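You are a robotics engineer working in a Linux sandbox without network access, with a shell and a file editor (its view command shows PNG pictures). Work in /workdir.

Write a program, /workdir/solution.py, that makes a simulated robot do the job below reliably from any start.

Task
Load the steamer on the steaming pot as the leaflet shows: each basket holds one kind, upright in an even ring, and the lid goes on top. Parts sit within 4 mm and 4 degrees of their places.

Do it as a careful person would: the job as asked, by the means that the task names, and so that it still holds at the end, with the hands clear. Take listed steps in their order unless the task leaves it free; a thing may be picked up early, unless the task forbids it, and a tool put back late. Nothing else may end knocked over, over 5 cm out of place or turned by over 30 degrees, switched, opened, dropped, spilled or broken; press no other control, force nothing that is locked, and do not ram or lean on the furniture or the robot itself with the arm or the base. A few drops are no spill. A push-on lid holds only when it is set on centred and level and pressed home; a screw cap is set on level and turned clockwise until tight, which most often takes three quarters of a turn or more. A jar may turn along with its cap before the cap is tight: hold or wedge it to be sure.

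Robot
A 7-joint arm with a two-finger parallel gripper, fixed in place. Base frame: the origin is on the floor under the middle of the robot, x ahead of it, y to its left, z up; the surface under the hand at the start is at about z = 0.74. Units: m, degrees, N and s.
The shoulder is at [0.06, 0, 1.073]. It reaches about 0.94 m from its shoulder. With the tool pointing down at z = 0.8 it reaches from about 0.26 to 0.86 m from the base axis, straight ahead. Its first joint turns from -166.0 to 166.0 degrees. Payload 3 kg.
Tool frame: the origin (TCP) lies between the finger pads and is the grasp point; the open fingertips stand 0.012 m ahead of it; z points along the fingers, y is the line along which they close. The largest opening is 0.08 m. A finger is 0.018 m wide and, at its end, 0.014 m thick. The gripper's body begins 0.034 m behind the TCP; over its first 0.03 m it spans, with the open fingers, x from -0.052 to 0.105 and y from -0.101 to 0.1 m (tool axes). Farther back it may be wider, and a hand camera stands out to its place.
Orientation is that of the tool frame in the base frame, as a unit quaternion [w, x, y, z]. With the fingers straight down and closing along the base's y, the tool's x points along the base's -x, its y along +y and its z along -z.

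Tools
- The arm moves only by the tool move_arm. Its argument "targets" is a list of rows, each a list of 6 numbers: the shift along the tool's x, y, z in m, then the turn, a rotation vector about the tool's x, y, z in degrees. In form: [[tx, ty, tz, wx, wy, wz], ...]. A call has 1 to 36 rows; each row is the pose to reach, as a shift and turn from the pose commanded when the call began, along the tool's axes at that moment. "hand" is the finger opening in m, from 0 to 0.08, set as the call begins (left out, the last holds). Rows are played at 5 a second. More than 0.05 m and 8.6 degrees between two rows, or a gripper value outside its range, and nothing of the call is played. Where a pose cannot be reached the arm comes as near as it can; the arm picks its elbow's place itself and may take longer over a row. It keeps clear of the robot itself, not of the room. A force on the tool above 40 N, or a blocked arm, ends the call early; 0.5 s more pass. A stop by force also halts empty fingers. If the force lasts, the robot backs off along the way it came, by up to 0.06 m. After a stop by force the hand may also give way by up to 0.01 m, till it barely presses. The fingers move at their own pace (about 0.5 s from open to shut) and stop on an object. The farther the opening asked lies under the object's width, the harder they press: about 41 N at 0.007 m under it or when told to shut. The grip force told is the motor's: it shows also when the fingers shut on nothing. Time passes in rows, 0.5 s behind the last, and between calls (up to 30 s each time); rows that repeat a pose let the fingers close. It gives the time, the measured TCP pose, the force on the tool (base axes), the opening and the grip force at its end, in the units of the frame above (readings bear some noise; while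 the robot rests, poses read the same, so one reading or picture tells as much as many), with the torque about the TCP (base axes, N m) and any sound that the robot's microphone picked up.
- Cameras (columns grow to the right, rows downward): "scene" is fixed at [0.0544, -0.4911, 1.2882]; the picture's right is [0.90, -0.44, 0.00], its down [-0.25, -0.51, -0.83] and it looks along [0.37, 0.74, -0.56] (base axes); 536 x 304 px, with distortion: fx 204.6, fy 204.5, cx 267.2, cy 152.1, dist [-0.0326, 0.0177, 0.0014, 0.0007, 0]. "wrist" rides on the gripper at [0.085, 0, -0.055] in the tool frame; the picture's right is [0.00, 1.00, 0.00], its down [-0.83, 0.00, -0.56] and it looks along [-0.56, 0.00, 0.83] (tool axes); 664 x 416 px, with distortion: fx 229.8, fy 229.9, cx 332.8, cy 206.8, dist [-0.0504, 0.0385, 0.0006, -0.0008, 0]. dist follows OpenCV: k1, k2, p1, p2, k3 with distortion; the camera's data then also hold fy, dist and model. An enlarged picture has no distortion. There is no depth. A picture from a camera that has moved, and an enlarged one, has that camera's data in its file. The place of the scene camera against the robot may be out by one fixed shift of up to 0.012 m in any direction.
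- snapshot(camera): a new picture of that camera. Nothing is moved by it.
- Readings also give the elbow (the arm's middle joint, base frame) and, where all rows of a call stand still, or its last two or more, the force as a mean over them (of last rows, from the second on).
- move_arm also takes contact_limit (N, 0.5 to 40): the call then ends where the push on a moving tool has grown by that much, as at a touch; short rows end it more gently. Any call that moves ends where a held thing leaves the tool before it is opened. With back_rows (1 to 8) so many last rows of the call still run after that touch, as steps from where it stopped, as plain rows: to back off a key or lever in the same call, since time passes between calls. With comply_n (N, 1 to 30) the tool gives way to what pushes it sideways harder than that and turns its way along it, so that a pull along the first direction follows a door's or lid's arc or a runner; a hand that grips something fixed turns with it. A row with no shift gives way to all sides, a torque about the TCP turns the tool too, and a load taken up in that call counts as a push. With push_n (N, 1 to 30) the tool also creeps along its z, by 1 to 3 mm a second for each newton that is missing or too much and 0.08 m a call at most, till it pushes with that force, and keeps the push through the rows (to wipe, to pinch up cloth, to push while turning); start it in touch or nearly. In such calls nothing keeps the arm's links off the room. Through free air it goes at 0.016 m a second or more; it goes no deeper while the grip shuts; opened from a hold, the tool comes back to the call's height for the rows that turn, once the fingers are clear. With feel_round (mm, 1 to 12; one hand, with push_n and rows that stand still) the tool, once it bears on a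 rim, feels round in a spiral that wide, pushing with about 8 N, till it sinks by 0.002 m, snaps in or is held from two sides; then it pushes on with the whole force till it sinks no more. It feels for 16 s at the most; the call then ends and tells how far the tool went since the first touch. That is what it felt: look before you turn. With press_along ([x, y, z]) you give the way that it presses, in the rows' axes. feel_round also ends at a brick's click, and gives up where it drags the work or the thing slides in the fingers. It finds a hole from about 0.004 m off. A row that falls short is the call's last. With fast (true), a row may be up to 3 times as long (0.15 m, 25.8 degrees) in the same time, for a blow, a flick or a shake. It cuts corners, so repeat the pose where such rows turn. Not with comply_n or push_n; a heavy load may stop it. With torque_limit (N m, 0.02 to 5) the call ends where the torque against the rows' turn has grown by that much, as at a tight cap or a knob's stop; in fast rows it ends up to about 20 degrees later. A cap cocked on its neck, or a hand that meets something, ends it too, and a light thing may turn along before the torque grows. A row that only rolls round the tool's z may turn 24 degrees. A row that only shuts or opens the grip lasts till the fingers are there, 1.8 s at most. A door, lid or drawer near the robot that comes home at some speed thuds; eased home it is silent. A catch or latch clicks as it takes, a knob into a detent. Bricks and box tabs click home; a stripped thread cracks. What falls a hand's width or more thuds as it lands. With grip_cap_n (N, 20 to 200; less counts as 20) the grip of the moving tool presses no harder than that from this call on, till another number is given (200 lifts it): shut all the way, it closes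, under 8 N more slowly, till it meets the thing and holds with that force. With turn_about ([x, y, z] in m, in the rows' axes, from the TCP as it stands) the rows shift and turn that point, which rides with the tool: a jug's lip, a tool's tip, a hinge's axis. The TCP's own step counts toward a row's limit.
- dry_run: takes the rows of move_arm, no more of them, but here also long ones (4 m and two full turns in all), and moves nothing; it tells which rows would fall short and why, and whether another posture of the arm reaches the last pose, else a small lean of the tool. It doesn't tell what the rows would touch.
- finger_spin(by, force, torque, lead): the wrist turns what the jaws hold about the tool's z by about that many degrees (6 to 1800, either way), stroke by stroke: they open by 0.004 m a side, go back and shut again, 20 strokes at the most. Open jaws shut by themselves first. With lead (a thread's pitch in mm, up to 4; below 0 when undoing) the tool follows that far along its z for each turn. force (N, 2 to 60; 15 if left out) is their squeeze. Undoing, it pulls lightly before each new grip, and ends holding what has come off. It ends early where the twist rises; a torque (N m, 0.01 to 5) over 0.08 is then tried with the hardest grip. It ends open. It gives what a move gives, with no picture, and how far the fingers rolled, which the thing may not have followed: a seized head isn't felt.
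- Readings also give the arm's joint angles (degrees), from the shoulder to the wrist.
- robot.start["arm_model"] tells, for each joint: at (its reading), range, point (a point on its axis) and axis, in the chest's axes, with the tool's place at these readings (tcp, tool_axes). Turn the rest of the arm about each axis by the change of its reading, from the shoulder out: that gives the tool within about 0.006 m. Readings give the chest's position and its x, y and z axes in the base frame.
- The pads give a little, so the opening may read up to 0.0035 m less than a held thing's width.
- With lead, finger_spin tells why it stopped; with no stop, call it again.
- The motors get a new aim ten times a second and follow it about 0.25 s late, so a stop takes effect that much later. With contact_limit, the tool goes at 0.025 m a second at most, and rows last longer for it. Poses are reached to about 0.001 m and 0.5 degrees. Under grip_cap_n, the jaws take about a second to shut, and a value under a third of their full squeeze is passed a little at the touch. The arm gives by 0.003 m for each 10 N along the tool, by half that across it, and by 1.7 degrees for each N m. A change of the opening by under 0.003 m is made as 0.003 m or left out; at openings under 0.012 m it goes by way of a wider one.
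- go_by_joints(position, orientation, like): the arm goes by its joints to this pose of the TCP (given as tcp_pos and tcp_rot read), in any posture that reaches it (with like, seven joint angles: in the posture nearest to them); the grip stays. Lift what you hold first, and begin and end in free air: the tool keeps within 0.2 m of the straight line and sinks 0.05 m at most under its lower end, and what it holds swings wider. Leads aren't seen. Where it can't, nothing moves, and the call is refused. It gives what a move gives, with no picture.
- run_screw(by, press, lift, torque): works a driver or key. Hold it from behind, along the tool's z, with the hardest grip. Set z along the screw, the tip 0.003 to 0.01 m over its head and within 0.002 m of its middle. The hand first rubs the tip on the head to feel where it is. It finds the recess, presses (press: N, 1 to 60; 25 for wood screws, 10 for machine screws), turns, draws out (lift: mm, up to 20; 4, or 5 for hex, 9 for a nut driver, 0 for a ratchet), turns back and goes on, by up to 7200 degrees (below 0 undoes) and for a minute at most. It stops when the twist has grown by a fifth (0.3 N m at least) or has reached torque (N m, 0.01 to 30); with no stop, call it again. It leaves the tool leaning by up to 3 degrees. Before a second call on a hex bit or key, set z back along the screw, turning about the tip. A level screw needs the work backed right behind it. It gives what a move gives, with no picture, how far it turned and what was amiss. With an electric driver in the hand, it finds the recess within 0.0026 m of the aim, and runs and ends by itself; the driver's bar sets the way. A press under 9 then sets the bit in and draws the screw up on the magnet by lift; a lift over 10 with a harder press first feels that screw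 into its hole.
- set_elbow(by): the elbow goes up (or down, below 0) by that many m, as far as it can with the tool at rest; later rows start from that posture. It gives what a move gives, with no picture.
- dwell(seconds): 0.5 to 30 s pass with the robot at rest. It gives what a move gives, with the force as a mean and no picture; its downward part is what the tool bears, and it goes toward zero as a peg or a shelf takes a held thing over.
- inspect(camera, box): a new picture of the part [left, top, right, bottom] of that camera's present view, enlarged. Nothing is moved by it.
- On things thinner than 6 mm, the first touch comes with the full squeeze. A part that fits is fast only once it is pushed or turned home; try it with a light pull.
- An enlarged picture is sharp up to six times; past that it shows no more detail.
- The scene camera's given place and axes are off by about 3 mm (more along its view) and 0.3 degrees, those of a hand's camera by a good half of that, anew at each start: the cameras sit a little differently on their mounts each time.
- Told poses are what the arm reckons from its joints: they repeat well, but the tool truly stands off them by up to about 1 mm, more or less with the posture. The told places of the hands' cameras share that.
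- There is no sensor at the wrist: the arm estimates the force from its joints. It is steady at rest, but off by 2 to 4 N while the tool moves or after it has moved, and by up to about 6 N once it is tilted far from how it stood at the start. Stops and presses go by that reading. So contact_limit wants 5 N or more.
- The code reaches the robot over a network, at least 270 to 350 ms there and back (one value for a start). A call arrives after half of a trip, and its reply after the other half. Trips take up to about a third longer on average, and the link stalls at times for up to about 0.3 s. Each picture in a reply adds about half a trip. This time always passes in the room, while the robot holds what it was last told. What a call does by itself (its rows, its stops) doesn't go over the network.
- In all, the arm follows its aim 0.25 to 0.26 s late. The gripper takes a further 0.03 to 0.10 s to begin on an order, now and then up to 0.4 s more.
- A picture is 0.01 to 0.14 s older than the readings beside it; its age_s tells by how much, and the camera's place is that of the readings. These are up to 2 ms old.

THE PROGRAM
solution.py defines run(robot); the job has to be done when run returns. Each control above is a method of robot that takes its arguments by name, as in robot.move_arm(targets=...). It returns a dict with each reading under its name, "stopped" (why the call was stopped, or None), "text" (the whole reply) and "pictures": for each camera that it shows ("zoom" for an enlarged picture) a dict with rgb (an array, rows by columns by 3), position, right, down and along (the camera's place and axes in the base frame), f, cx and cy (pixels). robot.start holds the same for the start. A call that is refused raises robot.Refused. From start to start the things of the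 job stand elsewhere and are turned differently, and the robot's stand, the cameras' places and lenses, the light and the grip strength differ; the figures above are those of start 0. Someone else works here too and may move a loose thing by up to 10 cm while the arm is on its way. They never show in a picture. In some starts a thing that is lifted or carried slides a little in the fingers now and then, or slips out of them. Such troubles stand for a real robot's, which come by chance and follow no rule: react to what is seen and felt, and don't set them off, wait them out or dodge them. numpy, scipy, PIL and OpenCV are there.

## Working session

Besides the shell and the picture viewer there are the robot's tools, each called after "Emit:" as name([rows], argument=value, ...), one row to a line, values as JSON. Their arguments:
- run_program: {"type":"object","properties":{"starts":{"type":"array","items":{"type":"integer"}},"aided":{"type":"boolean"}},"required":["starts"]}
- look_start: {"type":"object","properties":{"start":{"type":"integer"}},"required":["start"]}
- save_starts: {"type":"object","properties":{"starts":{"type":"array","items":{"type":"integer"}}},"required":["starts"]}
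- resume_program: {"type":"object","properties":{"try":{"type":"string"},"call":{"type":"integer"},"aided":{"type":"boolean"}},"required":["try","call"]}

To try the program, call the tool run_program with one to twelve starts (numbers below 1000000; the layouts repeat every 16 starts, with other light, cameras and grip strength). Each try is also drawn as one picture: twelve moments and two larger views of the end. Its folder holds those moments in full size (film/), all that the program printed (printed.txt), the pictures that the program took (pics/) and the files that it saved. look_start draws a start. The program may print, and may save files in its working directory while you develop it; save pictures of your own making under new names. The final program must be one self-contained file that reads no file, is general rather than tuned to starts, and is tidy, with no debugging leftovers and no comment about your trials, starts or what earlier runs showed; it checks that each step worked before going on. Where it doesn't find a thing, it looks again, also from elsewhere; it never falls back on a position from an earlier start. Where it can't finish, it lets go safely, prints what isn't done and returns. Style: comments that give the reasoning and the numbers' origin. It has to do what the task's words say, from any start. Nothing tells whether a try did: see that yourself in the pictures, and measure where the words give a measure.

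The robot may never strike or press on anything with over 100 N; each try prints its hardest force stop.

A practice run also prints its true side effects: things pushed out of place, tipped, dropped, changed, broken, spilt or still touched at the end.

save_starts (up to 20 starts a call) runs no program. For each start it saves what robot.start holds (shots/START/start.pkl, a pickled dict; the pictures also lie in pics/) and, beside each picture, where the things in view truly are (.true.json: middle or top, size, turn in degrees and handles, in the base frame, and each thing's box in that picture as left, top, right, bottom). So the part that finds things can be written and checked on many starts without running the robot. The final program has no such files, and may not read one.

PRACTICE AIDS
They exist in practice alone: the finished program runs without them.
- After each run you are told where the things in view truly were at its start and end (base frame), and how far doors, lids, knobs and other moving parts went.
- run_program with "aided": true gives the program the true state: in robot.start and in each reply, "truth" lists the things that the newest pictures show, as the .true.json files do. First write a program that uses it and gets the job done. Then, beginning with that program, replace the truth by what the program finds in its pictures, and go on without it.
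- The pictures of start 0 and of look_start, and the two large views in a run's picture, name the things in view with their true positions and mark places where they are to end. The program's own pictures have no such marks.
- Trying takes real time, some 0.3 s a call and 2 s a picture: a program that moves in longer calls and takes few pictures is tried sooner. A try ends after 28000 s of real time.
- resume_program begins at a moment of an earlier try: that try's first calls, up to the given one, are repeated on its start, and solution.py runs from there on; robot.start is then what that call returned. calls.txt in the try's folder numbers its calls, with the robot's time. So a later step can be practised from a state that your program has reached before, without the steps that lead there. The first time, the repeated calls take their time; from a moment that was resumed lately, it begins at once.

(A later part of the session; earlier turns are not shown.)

```bash
cd /workdir && sed -n 420,811p src/p5_job.py
```

```text
        if kind in DUMPLINGS:
            # Food keeps a dent from 7 N on, and the jaws press with 20 N once they are held back
            # by 1 mm.  So each stroke ends only a little deeper than the last, till the grip just
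            # carries.  A poor hold, or a kind that has slipped before, gets up to twice as much.
            doubts = self.slips[kind] + 2 * (not squarely(thing, arm.pose))
            needed = LIGHT_GRIP * min(1 + doubts / 4, 2)
            width, depth = thing.width(axes_of(arm.pose)[:, 1]), 0.7 * MM
            while depth < 7 * MM:
                arm.hand(width - depth + 4 * MM)        # the jaws make no stroke under 3 mm
                arm.hand(width - depth)
                lacking = needed - arm.feel()
                if lacking < 0:
                    return
                depth += max((lacking + 0.1) / STIFFNESS, 0.4 * MM)
        else:
            arm.hand(0.0)
            arm.settle()
            if arm.squeeze > LIGHT_GRIP:
                return
        arm.hand(opening)
        raise Setback(f"the fingers missed the {kind.name}")

    def take(self, thing, grip, opening):
        """Come in along the fingers, looking again on the way, close on the thing and lift it."""
        arm = self.arm
        arm.hand(opening)
        self.travel(backed(grip, APPROACH))
        self.confirm(thing)
        self.move(grip, step=0.01, contact_limit=10)
        self.confirm(thing)
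        self.close_on(thing)
        self.held, self.source = into_tool(thing, arm.pose), arm.pose
        if thing.kind in DUMPLINGS:     # closing centres it between the pads
            self.held.foot[1] -= self.held.middle[1]
        self.scene.remove(thing)
        self.move(backed(arm.pose, APPROACH), step=0.015)

    def let_go(self, pose, opening):
        """Lower the hand to a pose, open it and leave.  Gives the part as it was left."""
        self.move(backed(pose, 0.012), step=0.01, contact_limit=10)
        # A touch in the last stretch is the part meeting what it is to stand on.
        self.arm.follow([pose], step=0.004, contact_limit=8)
        thing, self.held = out_of_tool(self.held, self.arm.pose), None
        self.arm.hand(opening)
        self.move(backed(self.arm.pose, APPROACH), step=0.015)
        return thing


# ---------------------------------------------------------------------------------------------
# The job
# ---------------------------------------------------------------------------------------------

# With its fingers at the table, the hand can pitch from -25 (camera down) to 45 degrees, and a
# few millimetres higher up to 55.
PITCHES = np.arange(-25, 56, 5.0)
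WALL_GRIP = (75.7 * MM, 41 * MM)    # middle of a basket's wall, 15 mm under its rim
KNOB_GRIP = 49 * MM                 # the fingertips stay 3 mm over the lid's dome
RING_SLACK = 2 * MM                 # half of what is allowed; the basket's own error comes on top


def misplacement(piece, places):
    """How far a dumpling is from each place.  A degree of tilt counts as a mm, and heights are
    measured to 3 mm."""
    off = piece.foot - places
    return (np.linalg.norm(off[:, :2], axis=1) + np.maximum(np.abs(off[:, 2]) - 3 * MM, 0)
            + piece.tilt * MM)


def awkwardness(piece):
    """What speaks against letting a dumpling, given in tool axes, go at each of PITCHES.  Within
    its tipping angle it rights itself; beyond that it is best laid on its side."""
    kind = piece.kind
    upward = axes_of(PITCHES[:, None] * [0, 0, 0, 0, 1, 0])[:, 2]
    tilts = np.degrees(np.arccos(np.clip(upward @ piece.axis, -1, 1)))
    return np.abs(PITCHES) / 40 + np.where(tilts < kind.tipping, 7 * (tilts / kind.tipping) ** 2,
                                           15 + np.abs(tilts - kind.lying) / 12)


class Job(Worker):
    """The leaflet's steps."""

    # -- dumplings -----------------------------------------------------------------------------

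    def plan_grip(self, piece, pitches=PITCHES):
        """The best (pose, opening) at which to take a dumpling so that it can be stood upright."""
        options = []
        for yaw, pitch in itertools.product(yaws_at(piece.foot, bearing(piece.axis), 10), pitches):
            pose = make_pose(piece.grip_point, yaw, pitch)
            side = axes_of(pose)[:, 1]
            # Pads that do not meet it square hold it poorly; that serves only to get it clear.
            skew = abs(side @ piece.axis)
            cost = self.turning(yaw) + 4 * skew + 10 * (skew >= SQUARE) + abs(pitch) / 40
            if piece.tilt < UPRIGHT:
                cost += abs(pitch) / 12 + 1.5 * (abs(pitch) > 10)
            else:
                cost += awkwardness(into_tool(piece, pose)).min()
            # The pads reach 12 mm past the TCP; the waist best lies about halfway there.
            options += [(cost + 0.4 * i + 0.8 * j, backed(pose, back), piece.width(side) + spare)
                        for i, back in enumerate(mm(5, 7, 9)) for j, spare in enumerate(mm(14, 6))]
        return self.cheapest(options, lambda pose, opening: self.tightness(
            pose, hand_points(opening), piece, least=0.0 if piece in self.scene.loaded else 3 * MM))

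    def plan_tight_grip(self, piece):
        """A (pose, opening) that draws out a dumpling which is hemmed in or barely in reach.  The
        hand may lean any way, take it with the corners of the pads (9 mm to the side, 12 mm ahead),
        and open so wide that one finger sweeps it in from beside the middle."""
        def grip(choice):
            pose, hold = make_pose(piece.grip_point, *choice[:3]), choice[3:] * MM
            axes = axes_of(pose)
            opening = round(piece.width(axes[:, 1]) + 2 * abs(hold[1]) + 6 * MM, 3)
            return shifted(pose, -axes @ hold), opening

        def drawback(choice):
            """In mm of room: 6 are enough, and a poorer hold is worth a fraction of one."""
            pose, opening = grip(choice)
            room = min(self.room(way_in(pose), hand_points(opening), piece), 6 * MM,
                       WRIST_REACH[1] + 3 * MM - stretch(pose), 0.083 - opening)
            if room < 0 or not self.arm_fits(pose):
                room = min(room, 0) - 10 * MM
            return (np.linalg.norm((choice[3:] - [0, 0, 6]) * [0.2, 0.04, 0.2])
                    + 4 * abs(axes_of(pose)[:, 1] @ piece.axis) - room / MM)

        options = []
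        yaws = azimuth(piece.foot) + np.linspace(*YAW_RANGE, 5)
        for sector in zip(yaws, yaws[1:]):
            bounds = [sector, (-35, 60), (-20, 20), (-11, 11), (-20, 20), (3, 15)]
            best = differential_evolution(drawback, bounds, maxiter=50, popsize=8, seed=0,
                                          polish=False)
            options.append((best.fun, *grip(best.x)))
        return self.cheapest(options, lambda pose, opening: self.tightness(
            pose, hand_points(opening), piece, least=1.5 * MM))

    def take_dumpling(self, piece):
        pictures = self.measure(piece)
        if piece in self.scene.loose:
            self.scene.note_neighbours(piece, pictures)
        plan = self.plan_grip(piece) or self.plan_tight_grip(piece)
        if not plan:
            raise self.unavailable(piece, "leaves the hand no room")
        self.take(piece, *plan)

    def release_pose(self, spot, yaw, pitch, drop):
        """The pose that holds the dumpling's middle over a spot, its lowest point that far up."""
        piece = out_of_tool(self.held, make_pose(np.zeros(3), yaw, pitch))
        return make_pose(spot + drop * UP - [*piece.middle[:2], piece.lowest], yaw, pitch)

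    def set_aside(self):
        """Put the held dumpling on a free spot, as nearly upright as the hand can turn it."""
        opening = self.arm.opening + 16 * MM
        points, costs, options = hand_points(opening), awkwardness(self.held), []
        best_pitches = np.argsort(costs)[:7]
        for spot, against in self.scene.free_spots(self.arm.pose[:3]):
            for yaw, k in itertools.product(yaws_at(spot, azimuth(spot), 30), best_pitches):
                pose = self.release_pose(spot, yaw, PITCHES[k], 0.0)
                options += [(costs[k] + against + self.turning(yaw) + drop / (4 * MM),
                             shifted(pose, drop * UP), spot) for drop in mm(1.5, 4, 7, 10)]

        def trouble(pose, spot):
            piece, cost = out_of_tool(self.held, pose), self.tightness(pose, points)
            if piece.tilt < piece.kind.tipping or cost == np.inf:
                return cost
            # To stand it up from there, the hand will have to lean right over toward its top.
            return cost + min([10] + [
                self.tightness(make_pose(spot + 0.02 * UP, yaw, pitch), points)
                for turn, pitch in ((180, -25), (0, 45))
                for yaw in yaws_at(spot, bearing(piece.axis) + turn)])

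        plan = self.cheapest(options, trouble)
        if not plan:
            raise Setback(f"there is no free spot for a {self.held.kind.name}")
        self.travel(backed(plan[0], APPROACH))
        piece = self.let_go(plan[0], opening)
        self.scene.loose.append(piece)
        return piece

    def set_in_basket(self, place):
        """Stand the held dumpling on its place, with the fingers along the ring."""
        kind = self.held.kind
        opening = 2 * kind.radius + 4 * MM
        pitch = min(PITCHES, key=lambda pitch: out_of_tool(self.held, make_pose(UP, 0, pitch)).tilt)
        outward = bearing(place - self.scene.stack[-1].foot)
        options = [(self.turning(yaw), self.release_pose(place, yaw, pitch, 1 * MM))
                   for yaw in yaws_at(place, outward, 10)]
        points = hand_points(opening)
        plan = self.cheapest(options, partial(self.tightness, points=points, least=0.0,
                                              plenty=6 * MM))
        if not plan:
            return False
        self.travel(backed(plan[0], APPROACH))
        self.confirm(self.scene.stack[-1])
        if self.look_at_held().tilt > UPRIGHT:
            return False
        pose = self.release_pose(place, *plan[0][3:5], 1 * MM)
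        self.scene.loaded.append(self.let_go(pose, opening))
        return True

    def bring(self, piece, place):
        """Bring a dumpling to its place; one that cannot be gripped from above, upright, is first
        stood on a free spot and gripped anew."""
        for _ in range(5):
            self.take_dumpling(piece)
            if squarely(piece, self.source) and self.set_in_basket(place):
                return
            piece = self.set_aside()
        raise Setback(f"a {piece.kind.name} will not stand up")

    def candidates(self, kind, count=None):
        """The likeliest loose parts of a kind, no more of them than there can be."""
        return self.likeliest(thing for thing in self.scene.loose if thing.kind is kind)[:count]

    def supply(self, kind):
        """The dumplings of a kind on the table, then any that fell into a spare basket."""
        yield from self.candidates(kind)
        for basket in self.candidates(BASKET, len(LAYERS) + 1 - len(self.scene.stack)):
            fallen = dumplings_in(basket, kind, self.measure(basket))
            self.scene.loose += fallen
            yield from fallen

    def fetch(self, kind, place):
        """Bring the first dumpling of a kind that the hand can get at to a place."""
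        for piece in self.supply(kind):
            with contextlib.suppress(Unavailable):
                return self.bring(piece, place)
        raise Setback(f"no {kind.name} is to be had")

    def clear_round_pot(self):
        """Move away the dumplings that the hand could not get at beside the growing steamer."""
        scene, built = self.scene, self.scene.stack
        pot = built[0]
        for baskets, (kind, count) in list(enumerate(LAYERS, 1))[len(built) - 1:]:
            for piece in self.candidates(kind, count):
                scene.stack = [pot] + [Thing(BASKET, pot.at(POT.height + i * BASKET.height), UP)
                                       for i in range(baskets)]
                hemmed = apart(piece.foot, pot.foot) < 0.15 or (
                    apart(piece.foot, pot.foot) < 0.32 and not self.plan_grip(piece, [0.0]))
                scene.stack = built
                if hemmed:
                    self.take_dumpling(piece)
                    self.set_aside()

    def look_into_basket(self, kind, count):
        """Measure the top basket's dumplings; gives its places, and how far each is from each."""
        scene, basket = self.scene, self.scene.stack[-1]
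        pictures = self.measure(basket)
        places = basket.at(BASKET_FLOOR) + RING_RADIUS * heading(
            basket.turn + (np.arange(count) + 0.5) * 360 / count)
        scene.loaded = dumplings_in(basket, kind, pictures)
        doubtful = [piece for piece in scene.loaded if self.fit_lying(pictures, piece) < 0.5
                    or misplacement(piece, places).min() > RING_SLACK]
        for piece in doubtful:
            if self.fit_lying(self.two_views(piece), piece) <= CREDIBLE:
                scene.remove(piece)
        errors = [misplacement(piece, places) for piece in scene.loaded]
        return places, np.reshape(errors, (-1, count))

    def fill(self, kind, count):
        """Load the top basket, looking after each dumpling whether all stand on their places."""
        scene, corrections = self.scene, 0
        for _ in range(count + 6):
            places, errors = self.look_into_basket(kind, count)
            pairs = sorted(zip(*linear_sum_assignment(errors)), key=lambda pair: -errors[pair])
            # A ring that keeps needing help is given a little more slack.
            if pairs and errors[pairs[0]] > RING_SLACK * (1 if corrections < 2 else 1.5):
                corrections += 1
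                self.bring(scene.loaded[pairs[0][0]], places[pairs[0][1]])
            elif len(pairs) == count:
                return
            else:
                self.fetch(kind, places[min(set(range(count)) - {place for _, place in pairs})])
        raise Setback(f"the ring of {kind.name}s is not even")

    # -- baskets and lid -----------------------------------------------------------------------

    def seat(self, kind):
        """Where the next part belongs: on the pot's axis, as far as the part under it lets it."""
        pot, top = self.scene.stack[0], self.scene.stack[-1]
        foot = top.at(top.kind.height - FOOT_DEPTH)
        foot[:2] += np.clip(pot.foot[:2] - foot[:2], -0.8 * MM, 0.8 * MM)
        return Thing(kind, foot, UP, pot.turn)

    def seating_pose(self, part, pose, seat, turn):
        """The pose of the tool after the motion that turns the part by that much about the
        vertical, levels it and puts it on its seat."""
        rotation = (Rotation.from_rotvec(turn * UP, degrees=True)
                    * Rotation.from_rotvec(np.cross(part.axis, UP))).as_matrix()
        return pose_from(seat.foot + rotation @ (pose[:3] - part.foot), rotation @ axes_of(pose),
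                         pose[3] + turn)

    def move_onto(self, part, seat):
        """Carry a basket by its wall, or the lid by its knob, and set it on its seat."""
        basket = part.kind is BASKET
        opening = 0.03 if basket else 0.05
        points, options = hand_points(opening), []
        lean = Rotation.from_rotvec(np.cross(UP, part.axis)).as_matrix()
        # A basket's slats suit at every half turn; the lid has no turn of its own.
        turn, period = (seat.turn - part.turn, 180) if basket else (0.0, 30)
        for yaw, side in itertools.product(yaws_at(part.foot, 0, 10), (-1, 1) if basket else (0,)):
            axes = lean @ axes_of(make_pose(UP, yaw))
            grip = pose_from(part.at(WALL_GRIP[1] if basket else KNOB_GRIP)
                             + side * WALL_GRIP[0] * axes[:, 1], axes, yaw)
            for end in yaws_at(seat.foot, yaw + turn, period):
                options.append((self.turning(yaw) + abs(end - yaw) / 200, grip,
                                self.seating_pose(part, grip, seat, end - yaw)))
        plan = self.cheapest(options, lambda *poses: sum(
            self.tightness(pose, points, part, plenty=0.025) for pose in poses))
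        if not plan:
            raise Setback(f"the hand has no room at the {part.kind.name}")
        self.take(part, plan[0], opening)
        hover = backed(plan[1], HOVER)
        # With the part held 2 cm aside, the camera sees past it to the rim that it is to sit on.
        self.travel(shifted(hover, -0.02 * axes_of(hover)[:, 0]))
        self.confirm(self.scene.stack[-1])
        self.move(hover)
        part = self.look_at_held()
        turn = wrap(seat.turn - part.turn, 180) if basket else 0.0
        pose = self.seating_pose(part, self.arm.pose, seat, turn)
        self.move(shifted(pose, 0.02 * UP))
        part = self.let_go(pose, opening)
        self.scene.loose.append(part)
        return part

    def add_to_stack(self, kind):
        """Set the next basket or the lid on the steamer, again if need be, till it sits true."""
        scene = self.scene
        seat = self.seat(kind)
        left = len(LAYERS) + 1 - len(scene.stack) if kind is BASKET else 1
        spare = self.candidates(kind, left)
        # If one is missing from the table, it was left on the steamer when something went wrong.
        if len(spare) < left:
            spare = [self.seek(seat.moved(FOOT_DEPTH / 2 * UP), leeway(70, 70, 6), 5)]
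            scene.loose += spare
        else:
            self.clear_round_pot()
        part = min(spare, key=lambda thing: apart(thing.foot, seat.foot))
        for attempt in range(5):
            pictures = self.measure(part)
            if kind is BASKET:
                part.turn = slat_direction(pictures, part)[0]
            # A third of the 4 mm and 4 degrees allowed, since the dumplings' errors come on top.
            slack = 1.3 if attempt < 3 else 2.5
            skew = wrap(part.turn - seat.turn, 180) if kind is BASKET else 0.0
            if (apart(part.foot, seat.foot) < slack * MM and abs(skew) < slack
                    and abs(part.foot[2] - seat.foot[2]) < 2.5 * MM and part.tilt < LEVEL):
                part.turn = seat.turn + skew
                scene.remove(part)
                scene.stack.append(part)
                scene.loaded = []
                return
            part = self.move_onto(part, seat)
        raise Setback(f"the {kind.name} will not sit true")

    # -- the whole -----------------------------------------------------------------------------

    def free_hand(self):
        """Draw back, and put down whatever the hand still holds."""
        arm = self.arm
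        arm.follow([within_reach(backed(arm.pose, HOVER))], step=0.015)
        if self.held and self.held.kind in DUMPLINGS:
            self.set_aside()
        elif self.held:
            self.travel(backed(self.source, APPROACH))
            self.let_go(self.source, arm.opening + 0.025)

    def steps(self):
        for number, (kind, count) in enumerate(LAYERS, 1):
            yield f"basket {number}", partial(self.add_to_stack, BASKET)
            yield f"the ring of {count} {kind.name}s", partial(self.fill, kind, count)
        yield "the lid", partial(self.add_to_stack, LID)


def run(robot):
    job = Job(robot)
    steps = list(job.steps())
    setbacks, surveyed = 0, False
    while steps and setbacks < 16:
        try:
            if not surveyed:
                if setbacks:
                    job.free_hand()
                job.survey()
                surveyed = True
            steps[0][1]()
            steps.pop(0)
        except (Setback, robot.Refused) as why:
            print(f"At {steps[0][0]}: {why}; looking again.")
            setbacks, surveyed = setbacks + 1, False
    if steps:
        with contextlib.suppress(Setback, robot.Refused):
            job.free_hand()
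        print("Not done: " + ", ".join(name for name, _ in steps) + ".")
    else:
        print("The steamer is loaded.")
```

```bash
cd /workdir && cat src/p4_scene.py; ls; cat work/dev.py
```

```text
# ---------------------------------------------------------------------------------------------
# The table and what stands on it
# ---------------------------------------------------------------------------------------------

# Maps of the table have cells of 4 mm and cover all that the arm can reach in front and beside it.
CELL = 4 * MM
MAP_CORNER = np.array([-0.3, -1.1, 0.0])
MAP = MAP_CORNER + CELL * np.dstack([*np.mgrid[:350, :550], np.zeros((350, 550))])
MAP_REACH = np.linalg.norm((MAP - SHOULDER)[..., :2], axis=-1)
NEARBY = CELL * np.dstack([*np.mgrid[-22:23, -22:23], np.zeros((45, 45))])      # a small map

# Exposures are evened out so that the table has this log brightness.  The slate is that much
# darker, and a white bun as much brighter.
TABLE_SHADE, SLATE_SHADE = 4.85, 0.45

TABLE_EDGE = 0.03           # the table's blue side makes its outline up to this much too wide
FAR = 0.08                  # things farther off than this are of no concern to the hand

# The leaflet on its stand, measured in pictures.
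LEAFLET_WIDTH, LEAFLET_TOP, LEAFLET_LEAN = 0.43, 0.27, 29.0


def on_map(image, points):
    """A map's values under the points."""
    cells = (points[..., :2] - MAP_CORNER[:2]) / CELL
    return np.nan_to_num(look_up(image.astype(np.float32), cells[..., ::-1]))


def disc(radius, hole=-1.0):
    reach = int(radius / CELL)
    distance = CELL * np.hypot(*np.mgrid[-reach:reach + 1, -reach:reach + 1])
    return ((distance <= radius) & (distance > hole)).astype(np.float32)


def inside(mask, margin):
    return cv2.erode(mask, disc(margin).astype(np.uint8)) > 0


def mean_over(image, kernel):
    return cv2.filter2D(image.astype(np.float32), -1, kernel / kernel.sum())


def peaks(score, least, spacing):
    """The cells where a map is best within that spacing, with their scores, the best first."""
    score, found = score.copy(), []
    while score.max() > least:
        cell = np.unravel_index(score.argmax(), score.shape)
        found.append((cell, score[cell]))
        cv2.circle(score, (int(cell[1]), int(cell[0])), int(spacing / CELL), 0, -1)
    return found


def largest_patch(mask):
    """The cells of a mask's largest connected patch, once specks and threads are taken off."""
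    mask = cv2.morphologyEx(mask.astype(np.uint8), cv2.MORPH_OPEN, np.ones((3, 3)))
    count, labels, sizes, _ = cv2.connectedComponentsWithStats(mask)
    if count < 2:
        raise Setback("the table or the slate is not in the pictures")
    return np.argwhere(labels == 1 + sizes[1:, cv2.CC_STAT_AREA].argmax())


def table_pixels(picture):
    """The table is the largest blue thing in view."""
    colours = picture.colours[np.isfinite(picture.colours[..., 0])]
    blueness = colours[:, 2] - colours[:, 1]
    return colours[blueness > max(0.2, 0.65 * np.percentile(blueness, 95))]


def taken_nearest(pictures, point, count):
    return sorted(pictures, key=lambda picture: apart(picture.origin, point))[:count]


def dumpling_likeness(kind, seen):
    """Seen from above, half of an open dumpling is filling, so its wrapper counts for more."""
    return kind.colour.likeness(seen) * (1.6 if kind is YELLOW else 1)


def likeness_on_table(kind, seen):
    """The slate and the floor have a white bun's hue, but the bun is brighter than the table."""
    bright = np.nan_to_num(np.clip((seen[..., 0] - TABLE_SHADE) / 0.25, 0, 1))
    return dumpling_likeness(kind, seen) * (bright if kind is WHITE else 1)


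def dumplings_in(basket, kind, pictures):
    """Roughly where dumplings of that kind lie in a basket.  Each one found is left out of the
    pictures before the next is looked for."""
    within = np.linalg.norm(NEARBY, axis=-1) < BASKET_INNER - 0.5 * kind.radius
    plane, found = basket.at(BASKET_FLOOR + 0.02) + NEARBY, []
    for _ in range(dict(LAYERS)[kind]):
        like = np.mean([dumpling_likeness(kind, view.sample(plane)) for view in pictures], axis=0)
        for cell, _ in peaks(within * mean_over(like, disc(kind.radius)), 0.4, 1.0):
            guess = Thing(kind, basket.at(BASKET_FLOOR) + NEARBY[cell], UP)
            found.append(centred(pictures, guess, leeway(16, 16, 2)))
            pictures = [picture.without([found[-1].hull(2 * MM)]) for picture in pictures]
    return found


@dataclass
class Slab:
    """An upright box: its middle, its bearing and its half sizes."""
    middle: np.ndarray
    turn: float
    half: np.ndarray

    def excess(self, points):
        return np.abs((points - self.middle) @ self.axes.T) - self.half

    @property
    def axes(self):
        return np.array([heading(self.turn), heading(self.turn + 90), UP])

    def distance(self, points):
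        return beyond(*np.moveaxis(self.excess(points), -1, 0))

    def hull(self, margin=0.0):
        signs = np.array(list(itertools.product((-1, 1), repeat=3)))
        return self.middle + signs * (self.half + margin) @ self.axes


@dataclass
class Leaflet:
    """The middle of the leaflet's lower edge, and the bearing in which a reader faces it."""
    foot: np.ndarray
    facing: float

    def distance(self, points):
        axes = np.array([heading(self.facing - 90), heading(self.facing), UP])
        right, back, up = np.moveaxis((points - self.foot) @ axes.T, -1, 0)
        lean = np.radians(LEAFLET_LEAN)
        return beyond(up * np.sin(lean) - back * np.cos(lean), np.abs(right) - LEAFLET_WIDTH / 2,
                      np.maximum(up - LEAFLET_TOP, back - 0.25))

    def hull(self, margin=0.0):
        right, back = heading(self.facing - 90), heading(self.facing)
        top = LEAFLET_TOP * (UP + np.tan(np.radians(LEAFLET_LEAN)) * back)
        corners = (-margin * back, top + margin * UP, top * [1, 1, 0])
        return np.array([self.foot + side * (LEAFLET_WIDTH / 2 + margin) * right + corner
                         for side in (-1, 1) for corner in corners])


@dataclass
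class Clutter:
    """Things of unknown shape: at each height, a map of the level distance to the nearest."""
    heights: np.ndarray
    gaps: np.ndarray

    def distance(self, points):
        cells = np.rint((points - MAP_CORNER)[..., :2] / CELL).astype(int)
        rows, columns = np.moveaxis(cells.clip(0, np.subtract(MAP.shape[:2], 1)), -1, 0)
        over = np.maximum(points[..., 2:] - self.heights, 0)
        return np.sqrt((self.gaps[rows, columns] ** 2 + over ** 2).min(axis=-1)) - 5 * MM


class Survey:
    """Finds things in a sweep of pictures from above, by laying each picture onto level maps."""

    def __init__(self, pictures, height):
        self.height = height
        self.pictures = [picture for picture in pictures if len(table_pixels(picture)) > 8000]
        if not self.pictures:
            raise Setback("the table is not in the pictures")
        for picture in self.pictures:
            picture.colours[..., 0] += TABLE_SHADE - np.median(table_pixels(picture)[:, 0])
        views = self.views(0.0)
        self.open_table = np.max([TABLE.likeness(seen) for seen, _ in views], axis=0)
        outline = cv2.convexHull(largest_patch(self.open_table > 0.5)[:, ::-1].astype(np.int32))
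        self.table = cv2.fillConvexPoly(np.zeros(MAP.shape[:2], np.uint8), outline, 1)

    def views(self, above):
        """Each picture's colours on a level plane, and a weight that favours steep views."""
        plane = MAP + (self.height + above) * UP
        views = []
        for picture in self.pictures:
            seen = picture.sample(plane)
            steep = unit(picture.origin - plane)[..., 2] ** 4
            views.append((seen, np.where(np.isfinite(seen[..., 0]), steep, 0)))
        return views

    @staticmethod
    def slate_in(seen):
        dark = np.clip((TABLE_SHADE + 0.05 - seen[..., 0]) / 0.15, 0, 1)
        return SLATE.likeness(seen) * np.nan_to_num(dark)

    def slate(self):
        views = self.views(SLATE_THICKNESS)
        share = (sum(self.slate_in(seen) * weight for seen, weight in views)
                 / (sum(weight for _, weight in views) + 0.01))
        cells = largest_patch(cv2.erode(self.table, np.ones((5, 5))) * share > 0.5)
        middle, size, turn = cv2.minAreaRect(cells.astype(np.float32))
        return Slab(MAP_CORNER + np.r_[np.multiply(middle, CELL), self.height], turn,
                    np.r_[np.multiply(size, CELL) / 2, SLATE_THICKNESS])

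    def spots(self, above, likeness, radius, least):
        """Places where a disc has some colour, with the table or the slate and no more of that
        colour round it."""
        ring = disc(radius + 22 * MM, radius + 8 * MM)
        total, weights = 0.0, 0.03
        for seen, weight in self.views(above):
            slate = self.slate_in(seen)
            like = likeness(seen) * (1 - slate)
            ground = (mean_over(TABLE.likeness(seen) + slate, ring)
                      / np.maximum(mean_over(weight > 0, ring), 0.5))
            alone = np.clip(ground / 0.55, 0, 1) * np.clip(1.3 - 2.5 * mean_over(like, ring), 0, 1)
            weight = cv2.erode(weight, disc(0.7 * radius).astype(np.uint8))
            total = total + weight * np.minimum(mean_over(like, disc(radius)), 1) * alone
            weights = weights + weight
        in_reach = cv2.erode(self.table, np.ones((5, 5))) * (MAP_REACH < 0.88 + radius)
        score = in_reach * total / weights
        return [(MAP[cell] + self.height * UP, value)
                for cell, value in peaks(score, least, min(2.4 * radius, radius + 60 * MM))]

    def dumplings(self, kind, slate):
        spots = self.spots(0.02, partial(likeness_on_table, kind), kind.radius, 0.2)
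        return [Thing(kind, foot + SLATE_THICKNESS * UP * (slate.distance(foot) <= 0), UP,
                      score=score) for foot, score in spots]

    def bamboo(self):
        """The baskets and the lid; only a basket shows slats."""
        things = []
        for foot, score in self.spots(0.035, BAMBOO.likeness, BASKET.radius, 0.5):
            stripes = max(slat_direction([picture], Thing(BASKET, foot, UP))[1]
                          for picture in taken_nearest(self.pictures, foot, 5))
            things.append(Thing(BASKET if stripes > 0.05 else LID, foot, UP, score=score))
        return things

    def pot(self, bamboo):
        """The steel disc of the pot's size that stands with the baskets, if there is one."""
        for foot, _ in self.spots(0.045, STEEL.likeness, POT.radius, 0.4):
            if any(0.15 < apart(foot, thing.foot) < 0.4 for thing in bamboo):
                return Thing(POT, foot, UP)
        return None

    def leaflet(self, pot):
        """The leaflet stands behind the pot; the table shows before its foot and past its ends."""
        half = LEAFLET_WIDTH / 2
        marks = [(side, sign * depth, -sign) for side in np.linspace(-0.9, 0.9, 10) * half
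                 for depth in mm(3, 10, 25) for sign in (-1, 1)]
        marks += [(side * (half + sign * depth), 0.008, 2 * sign) for side in (-1, 1)
                  for depth in mm(4, 12, 30) for sign in (-1, 1)]
        right, back, sign = np.array(marks).T

        def feet(trials):
            facing, behind, aside = trials[:, 0], trials[:, 1:2], trials[:, 2:]
            return pot.foot + behind * heading(facing) + aside * heading(facing - 90)

        def score(trials):
            points = (feet(trials)[:, None] + back[:, None] * heading(trials[:, :1])
                      + right[:, None] * heading(trials[:, :1] - 90))
            return on_map(self.open_table, points) @ sign

        best = search(score, [azimuth(pot.foot), 0.22, 0.0], [50, 0.12, 0.2], count=6000)
        return Leaflet(feet(best[None])[0], best[0])

    def clutter(self, known):
        """Whatever else stands on the table: a column reaches as high as no picture shows the
        table, or a known thing, through it."""
        hulls = [thing.hull(15 * MM) for thing in known]
        clear = [np.float32(cv2.erode(np.uint8(TABLE.likeness(picture.colours) > 0.3), None)
                            | picture.covered_by(hulls)) for picture in self.pictures]
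        filled, gaps = inside(self.table, TABLE_EDGE + 0.015), []
        heights = self.height + np.arange(1, 21) * 8 * MM
        for height in heights:
            for picture, mask in zip(self.pictures, clear):
                if filled.any():
                    through = look_up(mask, picture.project(MAP[filled] + height * UP)) > 0.5
                    filled[filled] = ~through
            gaps.append(cv2.distanceTransform(np.uint8(~filled), cv2.DIST_L2, 5).clip(0, 1 / CELL))
        return Clutter(heights, CELL * np.dstack(gaps))


class Scene:
    """What is known to stand on the table, and how much room it leaves."""

    def __init__(self):
        self.height = TABLE_HEIGHT
        self.table = self.slate = self.leaflet = self.clutter = None
        self.stack = []         # the pot and what has been set on it for good
        self.loaded = []        # the dumplings in the top basket
        self.loose = []

    def remove(self, thing):
        self.loose = [other for other in self.loose if other is not thing]
        self.loaded = [other for other in self.loaded if other is not thing]

    def still_loose(self, kind):
        """How many dumplings of that kind have yet to go into a basket."""
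        later = DUMPLINGS.index(kind) + 2 - len(self.stack)
        return 0 if later < 0 else dict(LAYERS)[kind] - (0 if later else len(self.loaded))

    def shift_steamer(self, shift, turn=0.0):
        for thing in self.stack + self.loaded:
            thing.foot, thing.turn = thing.foot + shift * [1, 1, 0], thing.turn + turn

    def handles(self):
        pot = self.stack[0]
        return Slab(pot.at(HANDLE_HEIGHT), pot.turn, mm(26, 107, 8))

    def room(self, points, without=None):
        """How far each point lies from all but the ground and the one thing left out."""
        middle = points.reshape(-1, 3).mean(axis=0)
        reach = np.linalg.norm(points - middle, axis=-1).max() + FAR
        things = [thing for thing in self.stack + self.loaded + self.loose if thing is not without
                  and np.linalg.norm(thing.middle - middle) < reach + 1.2 * thing.kind.radius]
        things += [self.clutter, self.leaflet, self.handles()]
        return np.min([thing.distance(points) for thing in things], axis=0).clip(max=FAR)

    def above_ground(self, points):
        """Height over the table or the slate, whose edges are known to about 3 mm."""
        on_slate = self.slate.excess(points)[..., :2].max(axis=-1) < 3 * MM
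        return points[..., 2] - self.height - SLATE_THICKNESS * on_slate

    def ground_under(self, middle):
        """The least and the greatest height of a dumpling's lowest point.  With its middle past
        the slate's edge, it tips till it touches the table."""
        for thing in self.loose + self.stack[-1:]:
            if thing.kind is BASKET and apart(middle, thing.foot) < BASKET_INNER:
                return thing.foot[2] + BASKET_FLOOR + np.zeros(2)
        past = self.slate.excess(middle)[:2].max()
        return self.height + SLATE_THICKNESS * (past < mm(-7, 7))

    def singled_out(self, pictures, piece):
        """The pictures without what stands before a dumpling, and without others of its kind."""
        others = [thing for thing in self.stack + self.loaded + self.loose
                  if thing.kind is not piece.kind
                  or np.linalg.norm(thing.middle - piece.middle) > piece.kind.radius]
        hulls = [(thing, hull) for thing in others for hull in thing.convex_pieces()
                 if apart(thing.foot, piece.foot) < 0.2]

        def before(hull, eye):
            return (hull[:, 2].max() > piece.middle[2]
                    and (hull.mean(axis=0) - piece.middle)[:2] @ (eye - piece.middle)[:2] > 0)

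        return [picture.without([hull for thing, hull in hulls
                                 if thing.kind is piece.kind or before(hull, picture.origin)], 2)
                for picture in pictures]

    def note_neighbours(self, piece, pictures):
        """Add the unknown dumplings that close pictures show within the fingers' reach of a piece:
        someone may have put one there since the survey."""
        things = [self.leaflet, self.handles(), *self.stack, *self.loose]
        known = [thing.hull(6 * MM) for thing in things if thing.distance(piece.middle) < 0.1]
        within = ((np.linalg.norm(NEARBY, axis=-1) < 0.07)
                  * on_map(inside(self.table, TABLE_EDGE), piece.middle + NEARBY))
        views = []
        for picture in pictures:
            seen = picture.without(known).sample(piece.middle + NEARBY)
            shade = picture.colours[..., 0] + SLATE_SHADE * (SLATE.likeness(picture.colours) > 0.5)
            views.append(seen + [TABLE_SHADE - np.nanmedian(shade), 0, 0])
        for kind in DUMPLINGS:
            like = np.max([likeness_on_table(kind, seen) for seen in views], axis=0)
            filled = within * mean_over(like, disc(kind.radius))
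            self.loose += [Thing(kind, np.r_[piece.middle[:2], piece.lowest] + NEARBY[cell], UP,
                                 score=0) for cell, _ in peaks(filled, 0.4, 0.04)]

    def share_seen(self, eye, thing):
        """How much of a dumpling's outline no other thing hides from an eye."""
        facing = replace(thing, foot=thing.middle, axis=unit(eye - thing.middle))
        outline = facing.circle(0.8 * thing.kind.radius, 0, 10)[0][:, None]
        rays = outline + unit(eye - outline) * np.arange(0.005, 0.1, 0.004)[:, None]
        return (self.room(rays, without=thing) > 0).all(axis=1).mean()

    def free_spots(self, start):
        """Level places in easy reach where a dumpling has room all round, with what speaks against
        each: little room, and a long way from the start."""
        points = MAP + self.height * UP
        fit = (inside(self.table, 0.07) & (MAP_REACH > 0.38) & (MAP_REACH < 0.7)
               & (np.abs(self.slate.excess(points)[..., :2].max(axis=-1)) > 0.035)
               & (np.linalg.norm(points - self.stack[0].foot, axis=-1) > 0.21))
        points[..., 2] -= self.above_ground(points)
        room = np.zeros(fit.shape)
        room[fit] = self.room(points[fit] + 0.015 * UP)
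        merit = (room > 0.04) * (10 + room / 0.02 - np.linalg.norm(points - start, axis=-1) / 0.15)
        return [(points[cell], merit.max() - value) for cell, value in peaks(merit, 0.0, 0.04)[:20]]


pics
runs
shots
solution.py
src
start0
work


# ---- development log ----
import time as _time, pickle as _pickle, traceback as _tb
_log=open('dev.txt','w',buffering=1); _T0=_time.time(); _state={}
np.set_printoptions(precision=1,suppress=True,linewidth=200)
def _say(*a): print('%6.1f'%_state['arm'].reading['time'] if 'arm' in _state else '', 'c%d p%d'%(_state.get('calls',0),_state.get('pics',0)),*a,file=_log)
def _t(t): return '%s %s tilt %.1f turn %.1f'%(t.kind.name[:6],t.foot*1e3,t.tilt,t.turn)
def _p(p): return str(np.r_[p[:3]*1e3,p[3:]])
def _truth(t):
    T=[x for x in _state.get('truth') or [] if x['name'].split()[-1]==t.kind.name.split()[-1] and (t.kind not in DUMPLINGS or t.kind.name.split()[0] in x['name'])]
    if not T: return ''
    c=t.at(t.kind.height/2); x=min(T,key=lambda x:np.linalg.norm(c-x['centre']))
    return ' | err %s true tilt %s yaw %s'%((c-x['centre'])*1e3,x['tilt'],x['yaw']) if np.linalg.norm(c-x['centre'])<.05 else ''
def _wrap(cls,name,after):
    f=getattr(cls,name) if cls else globals()[name]
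    def g(*a,**k):
        r=f(*a,**k); after(r,*a,**k); return r
    if cls: setattr(cls,name,g)
    else: globals()[name]=g
_wrap(Worker,'measure',lambda r,s,t,**k:_say('measure',_t(t),'ag %.2f'%_state['ag'],_truth(t)))
_wrap(Worker,'fit_lying',lambda r,s,p,t:r<.55 and _say(' fit_lying ag %.2f'%r,_t(t)))
_wrap(Scene,'note_neighbours',lambda r,s,p,P:[_say(' NEIGHBOUR',_t(t),_truth(t)) for t in s.loose if t.score==0 and apart(t.foot,p.foot)<.09])
_wrap(Worker,'confirm',lambda r,s,t:_say(' confirm',t.kind.name[:6]+('+held' if s.held else ''),'ag %.2f'%_state['ag']))
_wrap(None,'agreement',lambda r,*a:_state.update(ag=r))
_wrap(Worker,'look_at_held',lambda r,s:_say(' held: mid',s.held.middle*1e3,'axis',s.held.axis*57.3,_t(r),'ag %.2f'%_state['ag'],'F',s.arm.reading['grip_force'],_truth(r)))
_wrap(Worker,'take',lambda r,s,t,g,o:_say(' took',_p(g),'open %.0f gap %.1f F %.1f'%(o*1e3,s.arm.opening*1e3,s.arm.reading['grip_force']),'Fs',_state.pop('Fs',''),'mid',s.held.middle*1e3,'J',s.arm.reading['joint angles']))
_wrap(Arm,'feel',lambda r,s:_state.update(Fs=_state.get('Fs','')+'%.1f/%.2f '%(s.opening*1e3,r)))
_wrap(Worker,'let_go',lambda r,s,p,o:_say(' let go',_p(p),_t(r),_truth(r)))
_wrap(Worker,'survey',lambda r,s:_say('SURVEY h %.1f mount'%(s.scene.height*1e3),s.camera.mount*1e3,_t(s.scene.stack[0]),_truth(s.scene.stack[0]),'\n   '+' '.join('%s(%.0f,%.0f)%.2f'%(t.kind.name[0],*t.foot[:2]*1e3,t.score) for t in s.scene.loose),(s.scene.clutter.gaps==0).sum()))
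def _ring(r,s,kind,n):
    b=s.scene.stack[-1]; n=dict(LAYERS)[kind]; P=b.at(BASKET_FLOOR)+RING_RADIUS*heading(b.turn+(np.arange(n)+.5)*360/n)
    _say('RING',' '.join('%s t%.0f'%((t.foot-min(P,key=lambda p:apart(p,t.foot)))*1e3,t.tilt) for t in s.scene.loaded))
_wrap(Job,'look_into_basket',_ring)
_wrap(Job,'add_to_stack',lambda r,s,k:_say('STACKED',(s.scene.stack[-1].foot-s.scene.stack[0].foot)*1e3,'turn %.1f'%(s.scene.stack[-1].turn-s.scene.stack[0].turn)))
def _tail(t): return repr('|'.join(l for l in t.split('\n')[8:] if not l.startswith(('joints allow','chest','elbow','joint angles')))[:300])
def _fol(r,s,poses,**k):
    if r: _say('STOP',r,'goal',_p(poses[-1]),'at',_p(s.pose),s.reading['joint angles'],s.reading['force'],_tail(s.reading['text']))
_wrap(Arm,'follow',_fol)
def _sb(r,s,*a):
    _say('SETBACK',*a,'ag %.2f'%_state.get('ag',0)); _state['sb']=_state.get('sb',0)+(type(s) is Setback)
    if _state['sb']>_state.get('maxsb',8): raise RuntimeError('too many setbacks')
_wrap(Setback,'__init__',_sb)
_wrap(Arm,'__init__',lambda r,s,robot:_state.update(arm=s))
class _Robot:
    def __init__(s,r): s.r=r; s.start=r.start; s.Refused=r.Refused
    def __getattr__(s,n):
        def g(**k):
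            if _state.get('calls',0)>2600: raise RuntimeError('too many calls')
            r=getattr(s.r,n)(**k); _state['calls']=_state.get('calls',0)+1; _state['pics']=_state.get('pics',0)+(n in('snapshot','inspect'))
            if r.get('stopped') and not ('left the tool' in r['stopped'] and 1<r['grip_force']<4): _say('stopped',r['stopped'][:60],'F',r['grip_force'],'gap',r['finger_gap'])
            if r.get('truth'): _state['truth']=r['truth']
            if 'sound' in r['text'].lower() or 'heard' in r['text'].lower(): _say('SOUND',repr(r['text'][-200:]))
            return r
        return g
_run=run
def run(robot):
    try: _run(_Robot(robot))
    except Exception: _say(_tb.format_exc()); print(_tb.format_exc()[-600:])
    print('real %.0f'%(_time.time()-_T0))
def _true_ring(r,s,kind,n):
    T=_state.get('truth') or []; pot=[x for x in T if 'pot' in x['name']]
    b=s.scene.stack[-1]; p=s.scene.stack[0]; c=np.array(pot[0]['centre']) if pot else p.foot; turn=p.turn+wrap(pot[0]['yaw']-p.turn,180) if pot else p.turn
    P=c+RING_RADIUS*heading(turn+(np.arange(n)+.5)*360/n)
    D=[x for x in T if kind.name.split()[0] in x['name'] and apart(x['centre'],c)<.07]
    _say('TRUERING',kind.name[0],len(D),'pot' if pot else 'own',' '.join('%.1f/t%d'%(1e3*min(apart(q,x['centre']) for q in P),x['tilt']) for x in D))
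_wrap(Job,'fill',_true_ring)
```

```bash
cd /workdir && ls runs | tail -15; d=$(ls -d runs/035*53* 2>/dev/null || ls -d runs/*035*/*53*); echo $d; grep -n -B6 -A3 SETBACK $d/dev.txt | cut -c1-260
```

```text
032_start53
033_start59
034_start59
035_start10
035_start51
035_start53
035_start57
035_start59
035_start60
035_start61
035_start62
035_start63
035_start64
035_start65
035_start66
runs/035_start53
4- 106.2 c57 p23  confirm green  ag 1.00
5- 110.2 c59 p24  confirm green  ag 1.00
6- 148.9 c84 p24  took [481.8 264.4 765.7  86.6   0.    0. ] open 52 gap 35.2 F 0.5 Fs 37.6/0.12 36.7/0.20 35.8/0.30 35.2/0.73  mid [-0.6  0.   1.9] J [9.0, 18.6, 21.2, 137.5, -14.9, 25.8, -44.0]
7- 157.6 c89 p24  let go [500.  235.4 766.4  88.2   0.    0. ] green  [500.  235.9 751.1] tilt 0.7 turn 1.0  | err [0.  1.  1.6] true tilt 0 yaw -138.0
8- 167.0 c95 p26 measure green  [192.9 320.9 739.9] tilt 0.1 turn 0.0 ag 0.99  | err [-0.1  0.9  0.4] true tilt 0 yaw 27.0
9- 173.4 c99 p27  confirm green  ag 1.00
10: 177.4 c101 p28 SETBACK the green dumpling is not where it was ag 0.00
11- 261.9 c145 p48 SURVEY h 739.7 mount [-0.1  1.5 -0.2 -1.7 -0.1 -1.1] pot [351.  384.9 739.7] tilt 0.0 turn -48.5  | err [ 0.   0.9 -0.3] true tilt 0 yaw -48.0 
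12-   l(-52,560)0.89 b(248,592)0.84 b(128,448)0.82 b(132,816)0.78 w(656,176)0.88 w(604,228)0.87 w(688,332)0.81 w(268,224)0.72 g(500,236)0.93 g(364,208)0.92 g(472,96)0.91 g(240,268)0.80 y(480,372)0.97 y(592,320)0.77 y(308,168)0.71 y(412,40)0.67 y(760,172)0.61 4
13- 270.9 c149 p50 measure green  [500.7 235.1 749.5] tilt 0.1 turn 0.0 ag 1.00  | err [ 0.7  0.1 -0. ] true tilt 0 yaw -138.0
--
32- 463.6 c264 p65  let go [488.  -20.  764.1 147.3  -5.    0. ] yellow [487.7 -20.2 741.2] tilt 0.3 turn -9.6 
33- 475.4 c269 p67 measure basket [246.8 588.7 739.7] tilt 0.0 turn 0.0 ag 0.93  | err [ 0.8  0.7 -0.3] true tilt 0 yaw -46.0
34- 479.9 c272 p68  confirm basket ag 0.98
35- 484.0 c274 p69  confirm basket ag 0.88
36- 487.2 c277 p69 stopped stopped in row 5: the held thing left the tool; the commande F 19.4 gap 0.0
37- 488.8 c277 p69 STOP stopped in row 5: the held thing left the tool; the commanded pose is now the measured one goal [176.  614.7 845.8 250.   -0.2   0. ] at [175.9 613.8 833.5 250.   -0.2   0. ] [75.9, 32.3, 3.6, 110.4, -3.1, 37.5, -168.8] [0.5, 0.3, 0.4] 
38: 490.0 c278 p69 SETBACK the basket slipped out of the fingers ag 0.88
39- 568.1 c320 p88 SURVEY h 739.7 mount [-0.1  1.6 -0.3 -1.6 -0.3 -0.9] pot [351.  384.9 739.7] tilt 0.0 turn -48.4  | err [ 0.   0.9 -0.3] true tilt 0 yaw -48.0 
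40-   l(-48,560)0.90 b(248,588)0.89 b(124,444)0.87 b(128,820)0.76 w(656,176)0.88 w(604,228)0.87 w(688,332)0.82 w(268,224)0.66 g(500,236)0.93 g(364,208)0.91 g(472,96)0.91 g(240,264)0.77 y(568,140)0.99 y(552,312)0.78 y(412,40)0.66 y(488,-20)0.62 y(760,168)0.58 7
41- 576.4 c324 p90 measure green  [500.2 235.6 749.9] tilt 0.0 turn 0.0 ag 1.00  | err [0.2 0.6 0.4] true tilt 0 yaw -142.0
--
144-1305.7 c769 p180  confirm basket+held ag 1.00
145-1305.7 c770 p181  held: mid [-0.1 -0.   2.7] axis [ -0.1  -0.1 -57.3] green  [310.1 387.6 916.4] tilt 0.4 turn 61.1 ag 0.97 F 1.4  | err [-0.   0.6 -1.1] true tilt 0 yaw 79.0
146-1314.3 c774 p181  let go [310.1 386.8 868.4 176.8   0.    0. ] green  [309.6 386.1 852.1] tilt 0.2 turn 61.3  | err [-0.3  0.  -0.4] true tilt 0 yaw 79.0
147-1322.8 c779 p183 measure basket [351.  384.8 839.5] tilt 0.0 turn -48.2 ag 0.89  | err [ 1.   0.8 -0.5] true tilt 0 yaw -48.0
148-1322.8 c779 p183 RING [ 0.8  0.6 -0.6] t0 [ 0.   0.7 -1.1] t0 [ 0.8  0.2 -0.5] t0
149-1335.0 c784 p185 measure green  [238.8 262.2 739.8] tilt 0.0 turn 0.0 ag 1.00  | err [ 0.8  0.2 -0.7] true tilt 0 yaw 26.0
150:1338.0 c785 p185 SETBACK there is no clear way for the hand ag 1.00
151-1389.3 c817 p199 SURVEY h 739.7 mount [-0.1  1.6 -0.3 -1.6 -0.3 -0.9] pot [351.  384.9 739.7] tilt 0.0 turn -48.4  | err [ 0.   0.9 -0.3] true tilt 0 yaw -48.0 
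152-   l(-48,560)0.90 b(128,816)0.80 g(240,264)0.78 y(568,136)0.98 y(552,316)0.81 y(412,40)0.70 y(488,-20)0.64 y(756,168)0.59 59349
153-1409.9 c821 p201 measure basket [350.8 384.8 839.6] tilt 0.0 turn -48.2 ag 0.95  | err [ 0.8  0.8 -0.4] true tilt 0 yaw -48.0
154-1409.9 c821 p201 RING [ 0.8  0.3 -0.6] t0 [ 1.2 -0.1  0.8] t0 [-0.1  0.5 -0.4] t0
155:1409.9 c821 p201 SETBACK there is no clear way for the hand ag 0.92
156-1459.2 c853 p215 SURVEY h 739.7 mount [-0.1  1.6 -0.3 -1.6 -0.3 -0.9] pot [351.  384.9 739.7] tilt 0.0 turn -48.4  | err [ 0.   0.9 -0.3] true tilt 0 yaw -48.0 
157-   l(-48,560)0.90 b(136,816)0.66 g(240,268)0.80 y(568,140)0.98 y(556,316)0.78 y(412,40)0.67 y(488,-20)0.66 y(760,172)0.64 43341
158-1480.8 c858 p217 measure basket [350.6 384.7 839.2] tilt 0.0 turn -48.2 ag 0.94  | err [ 0.6  0.7 -0.8] true tilt 0 yaw -48.0
```

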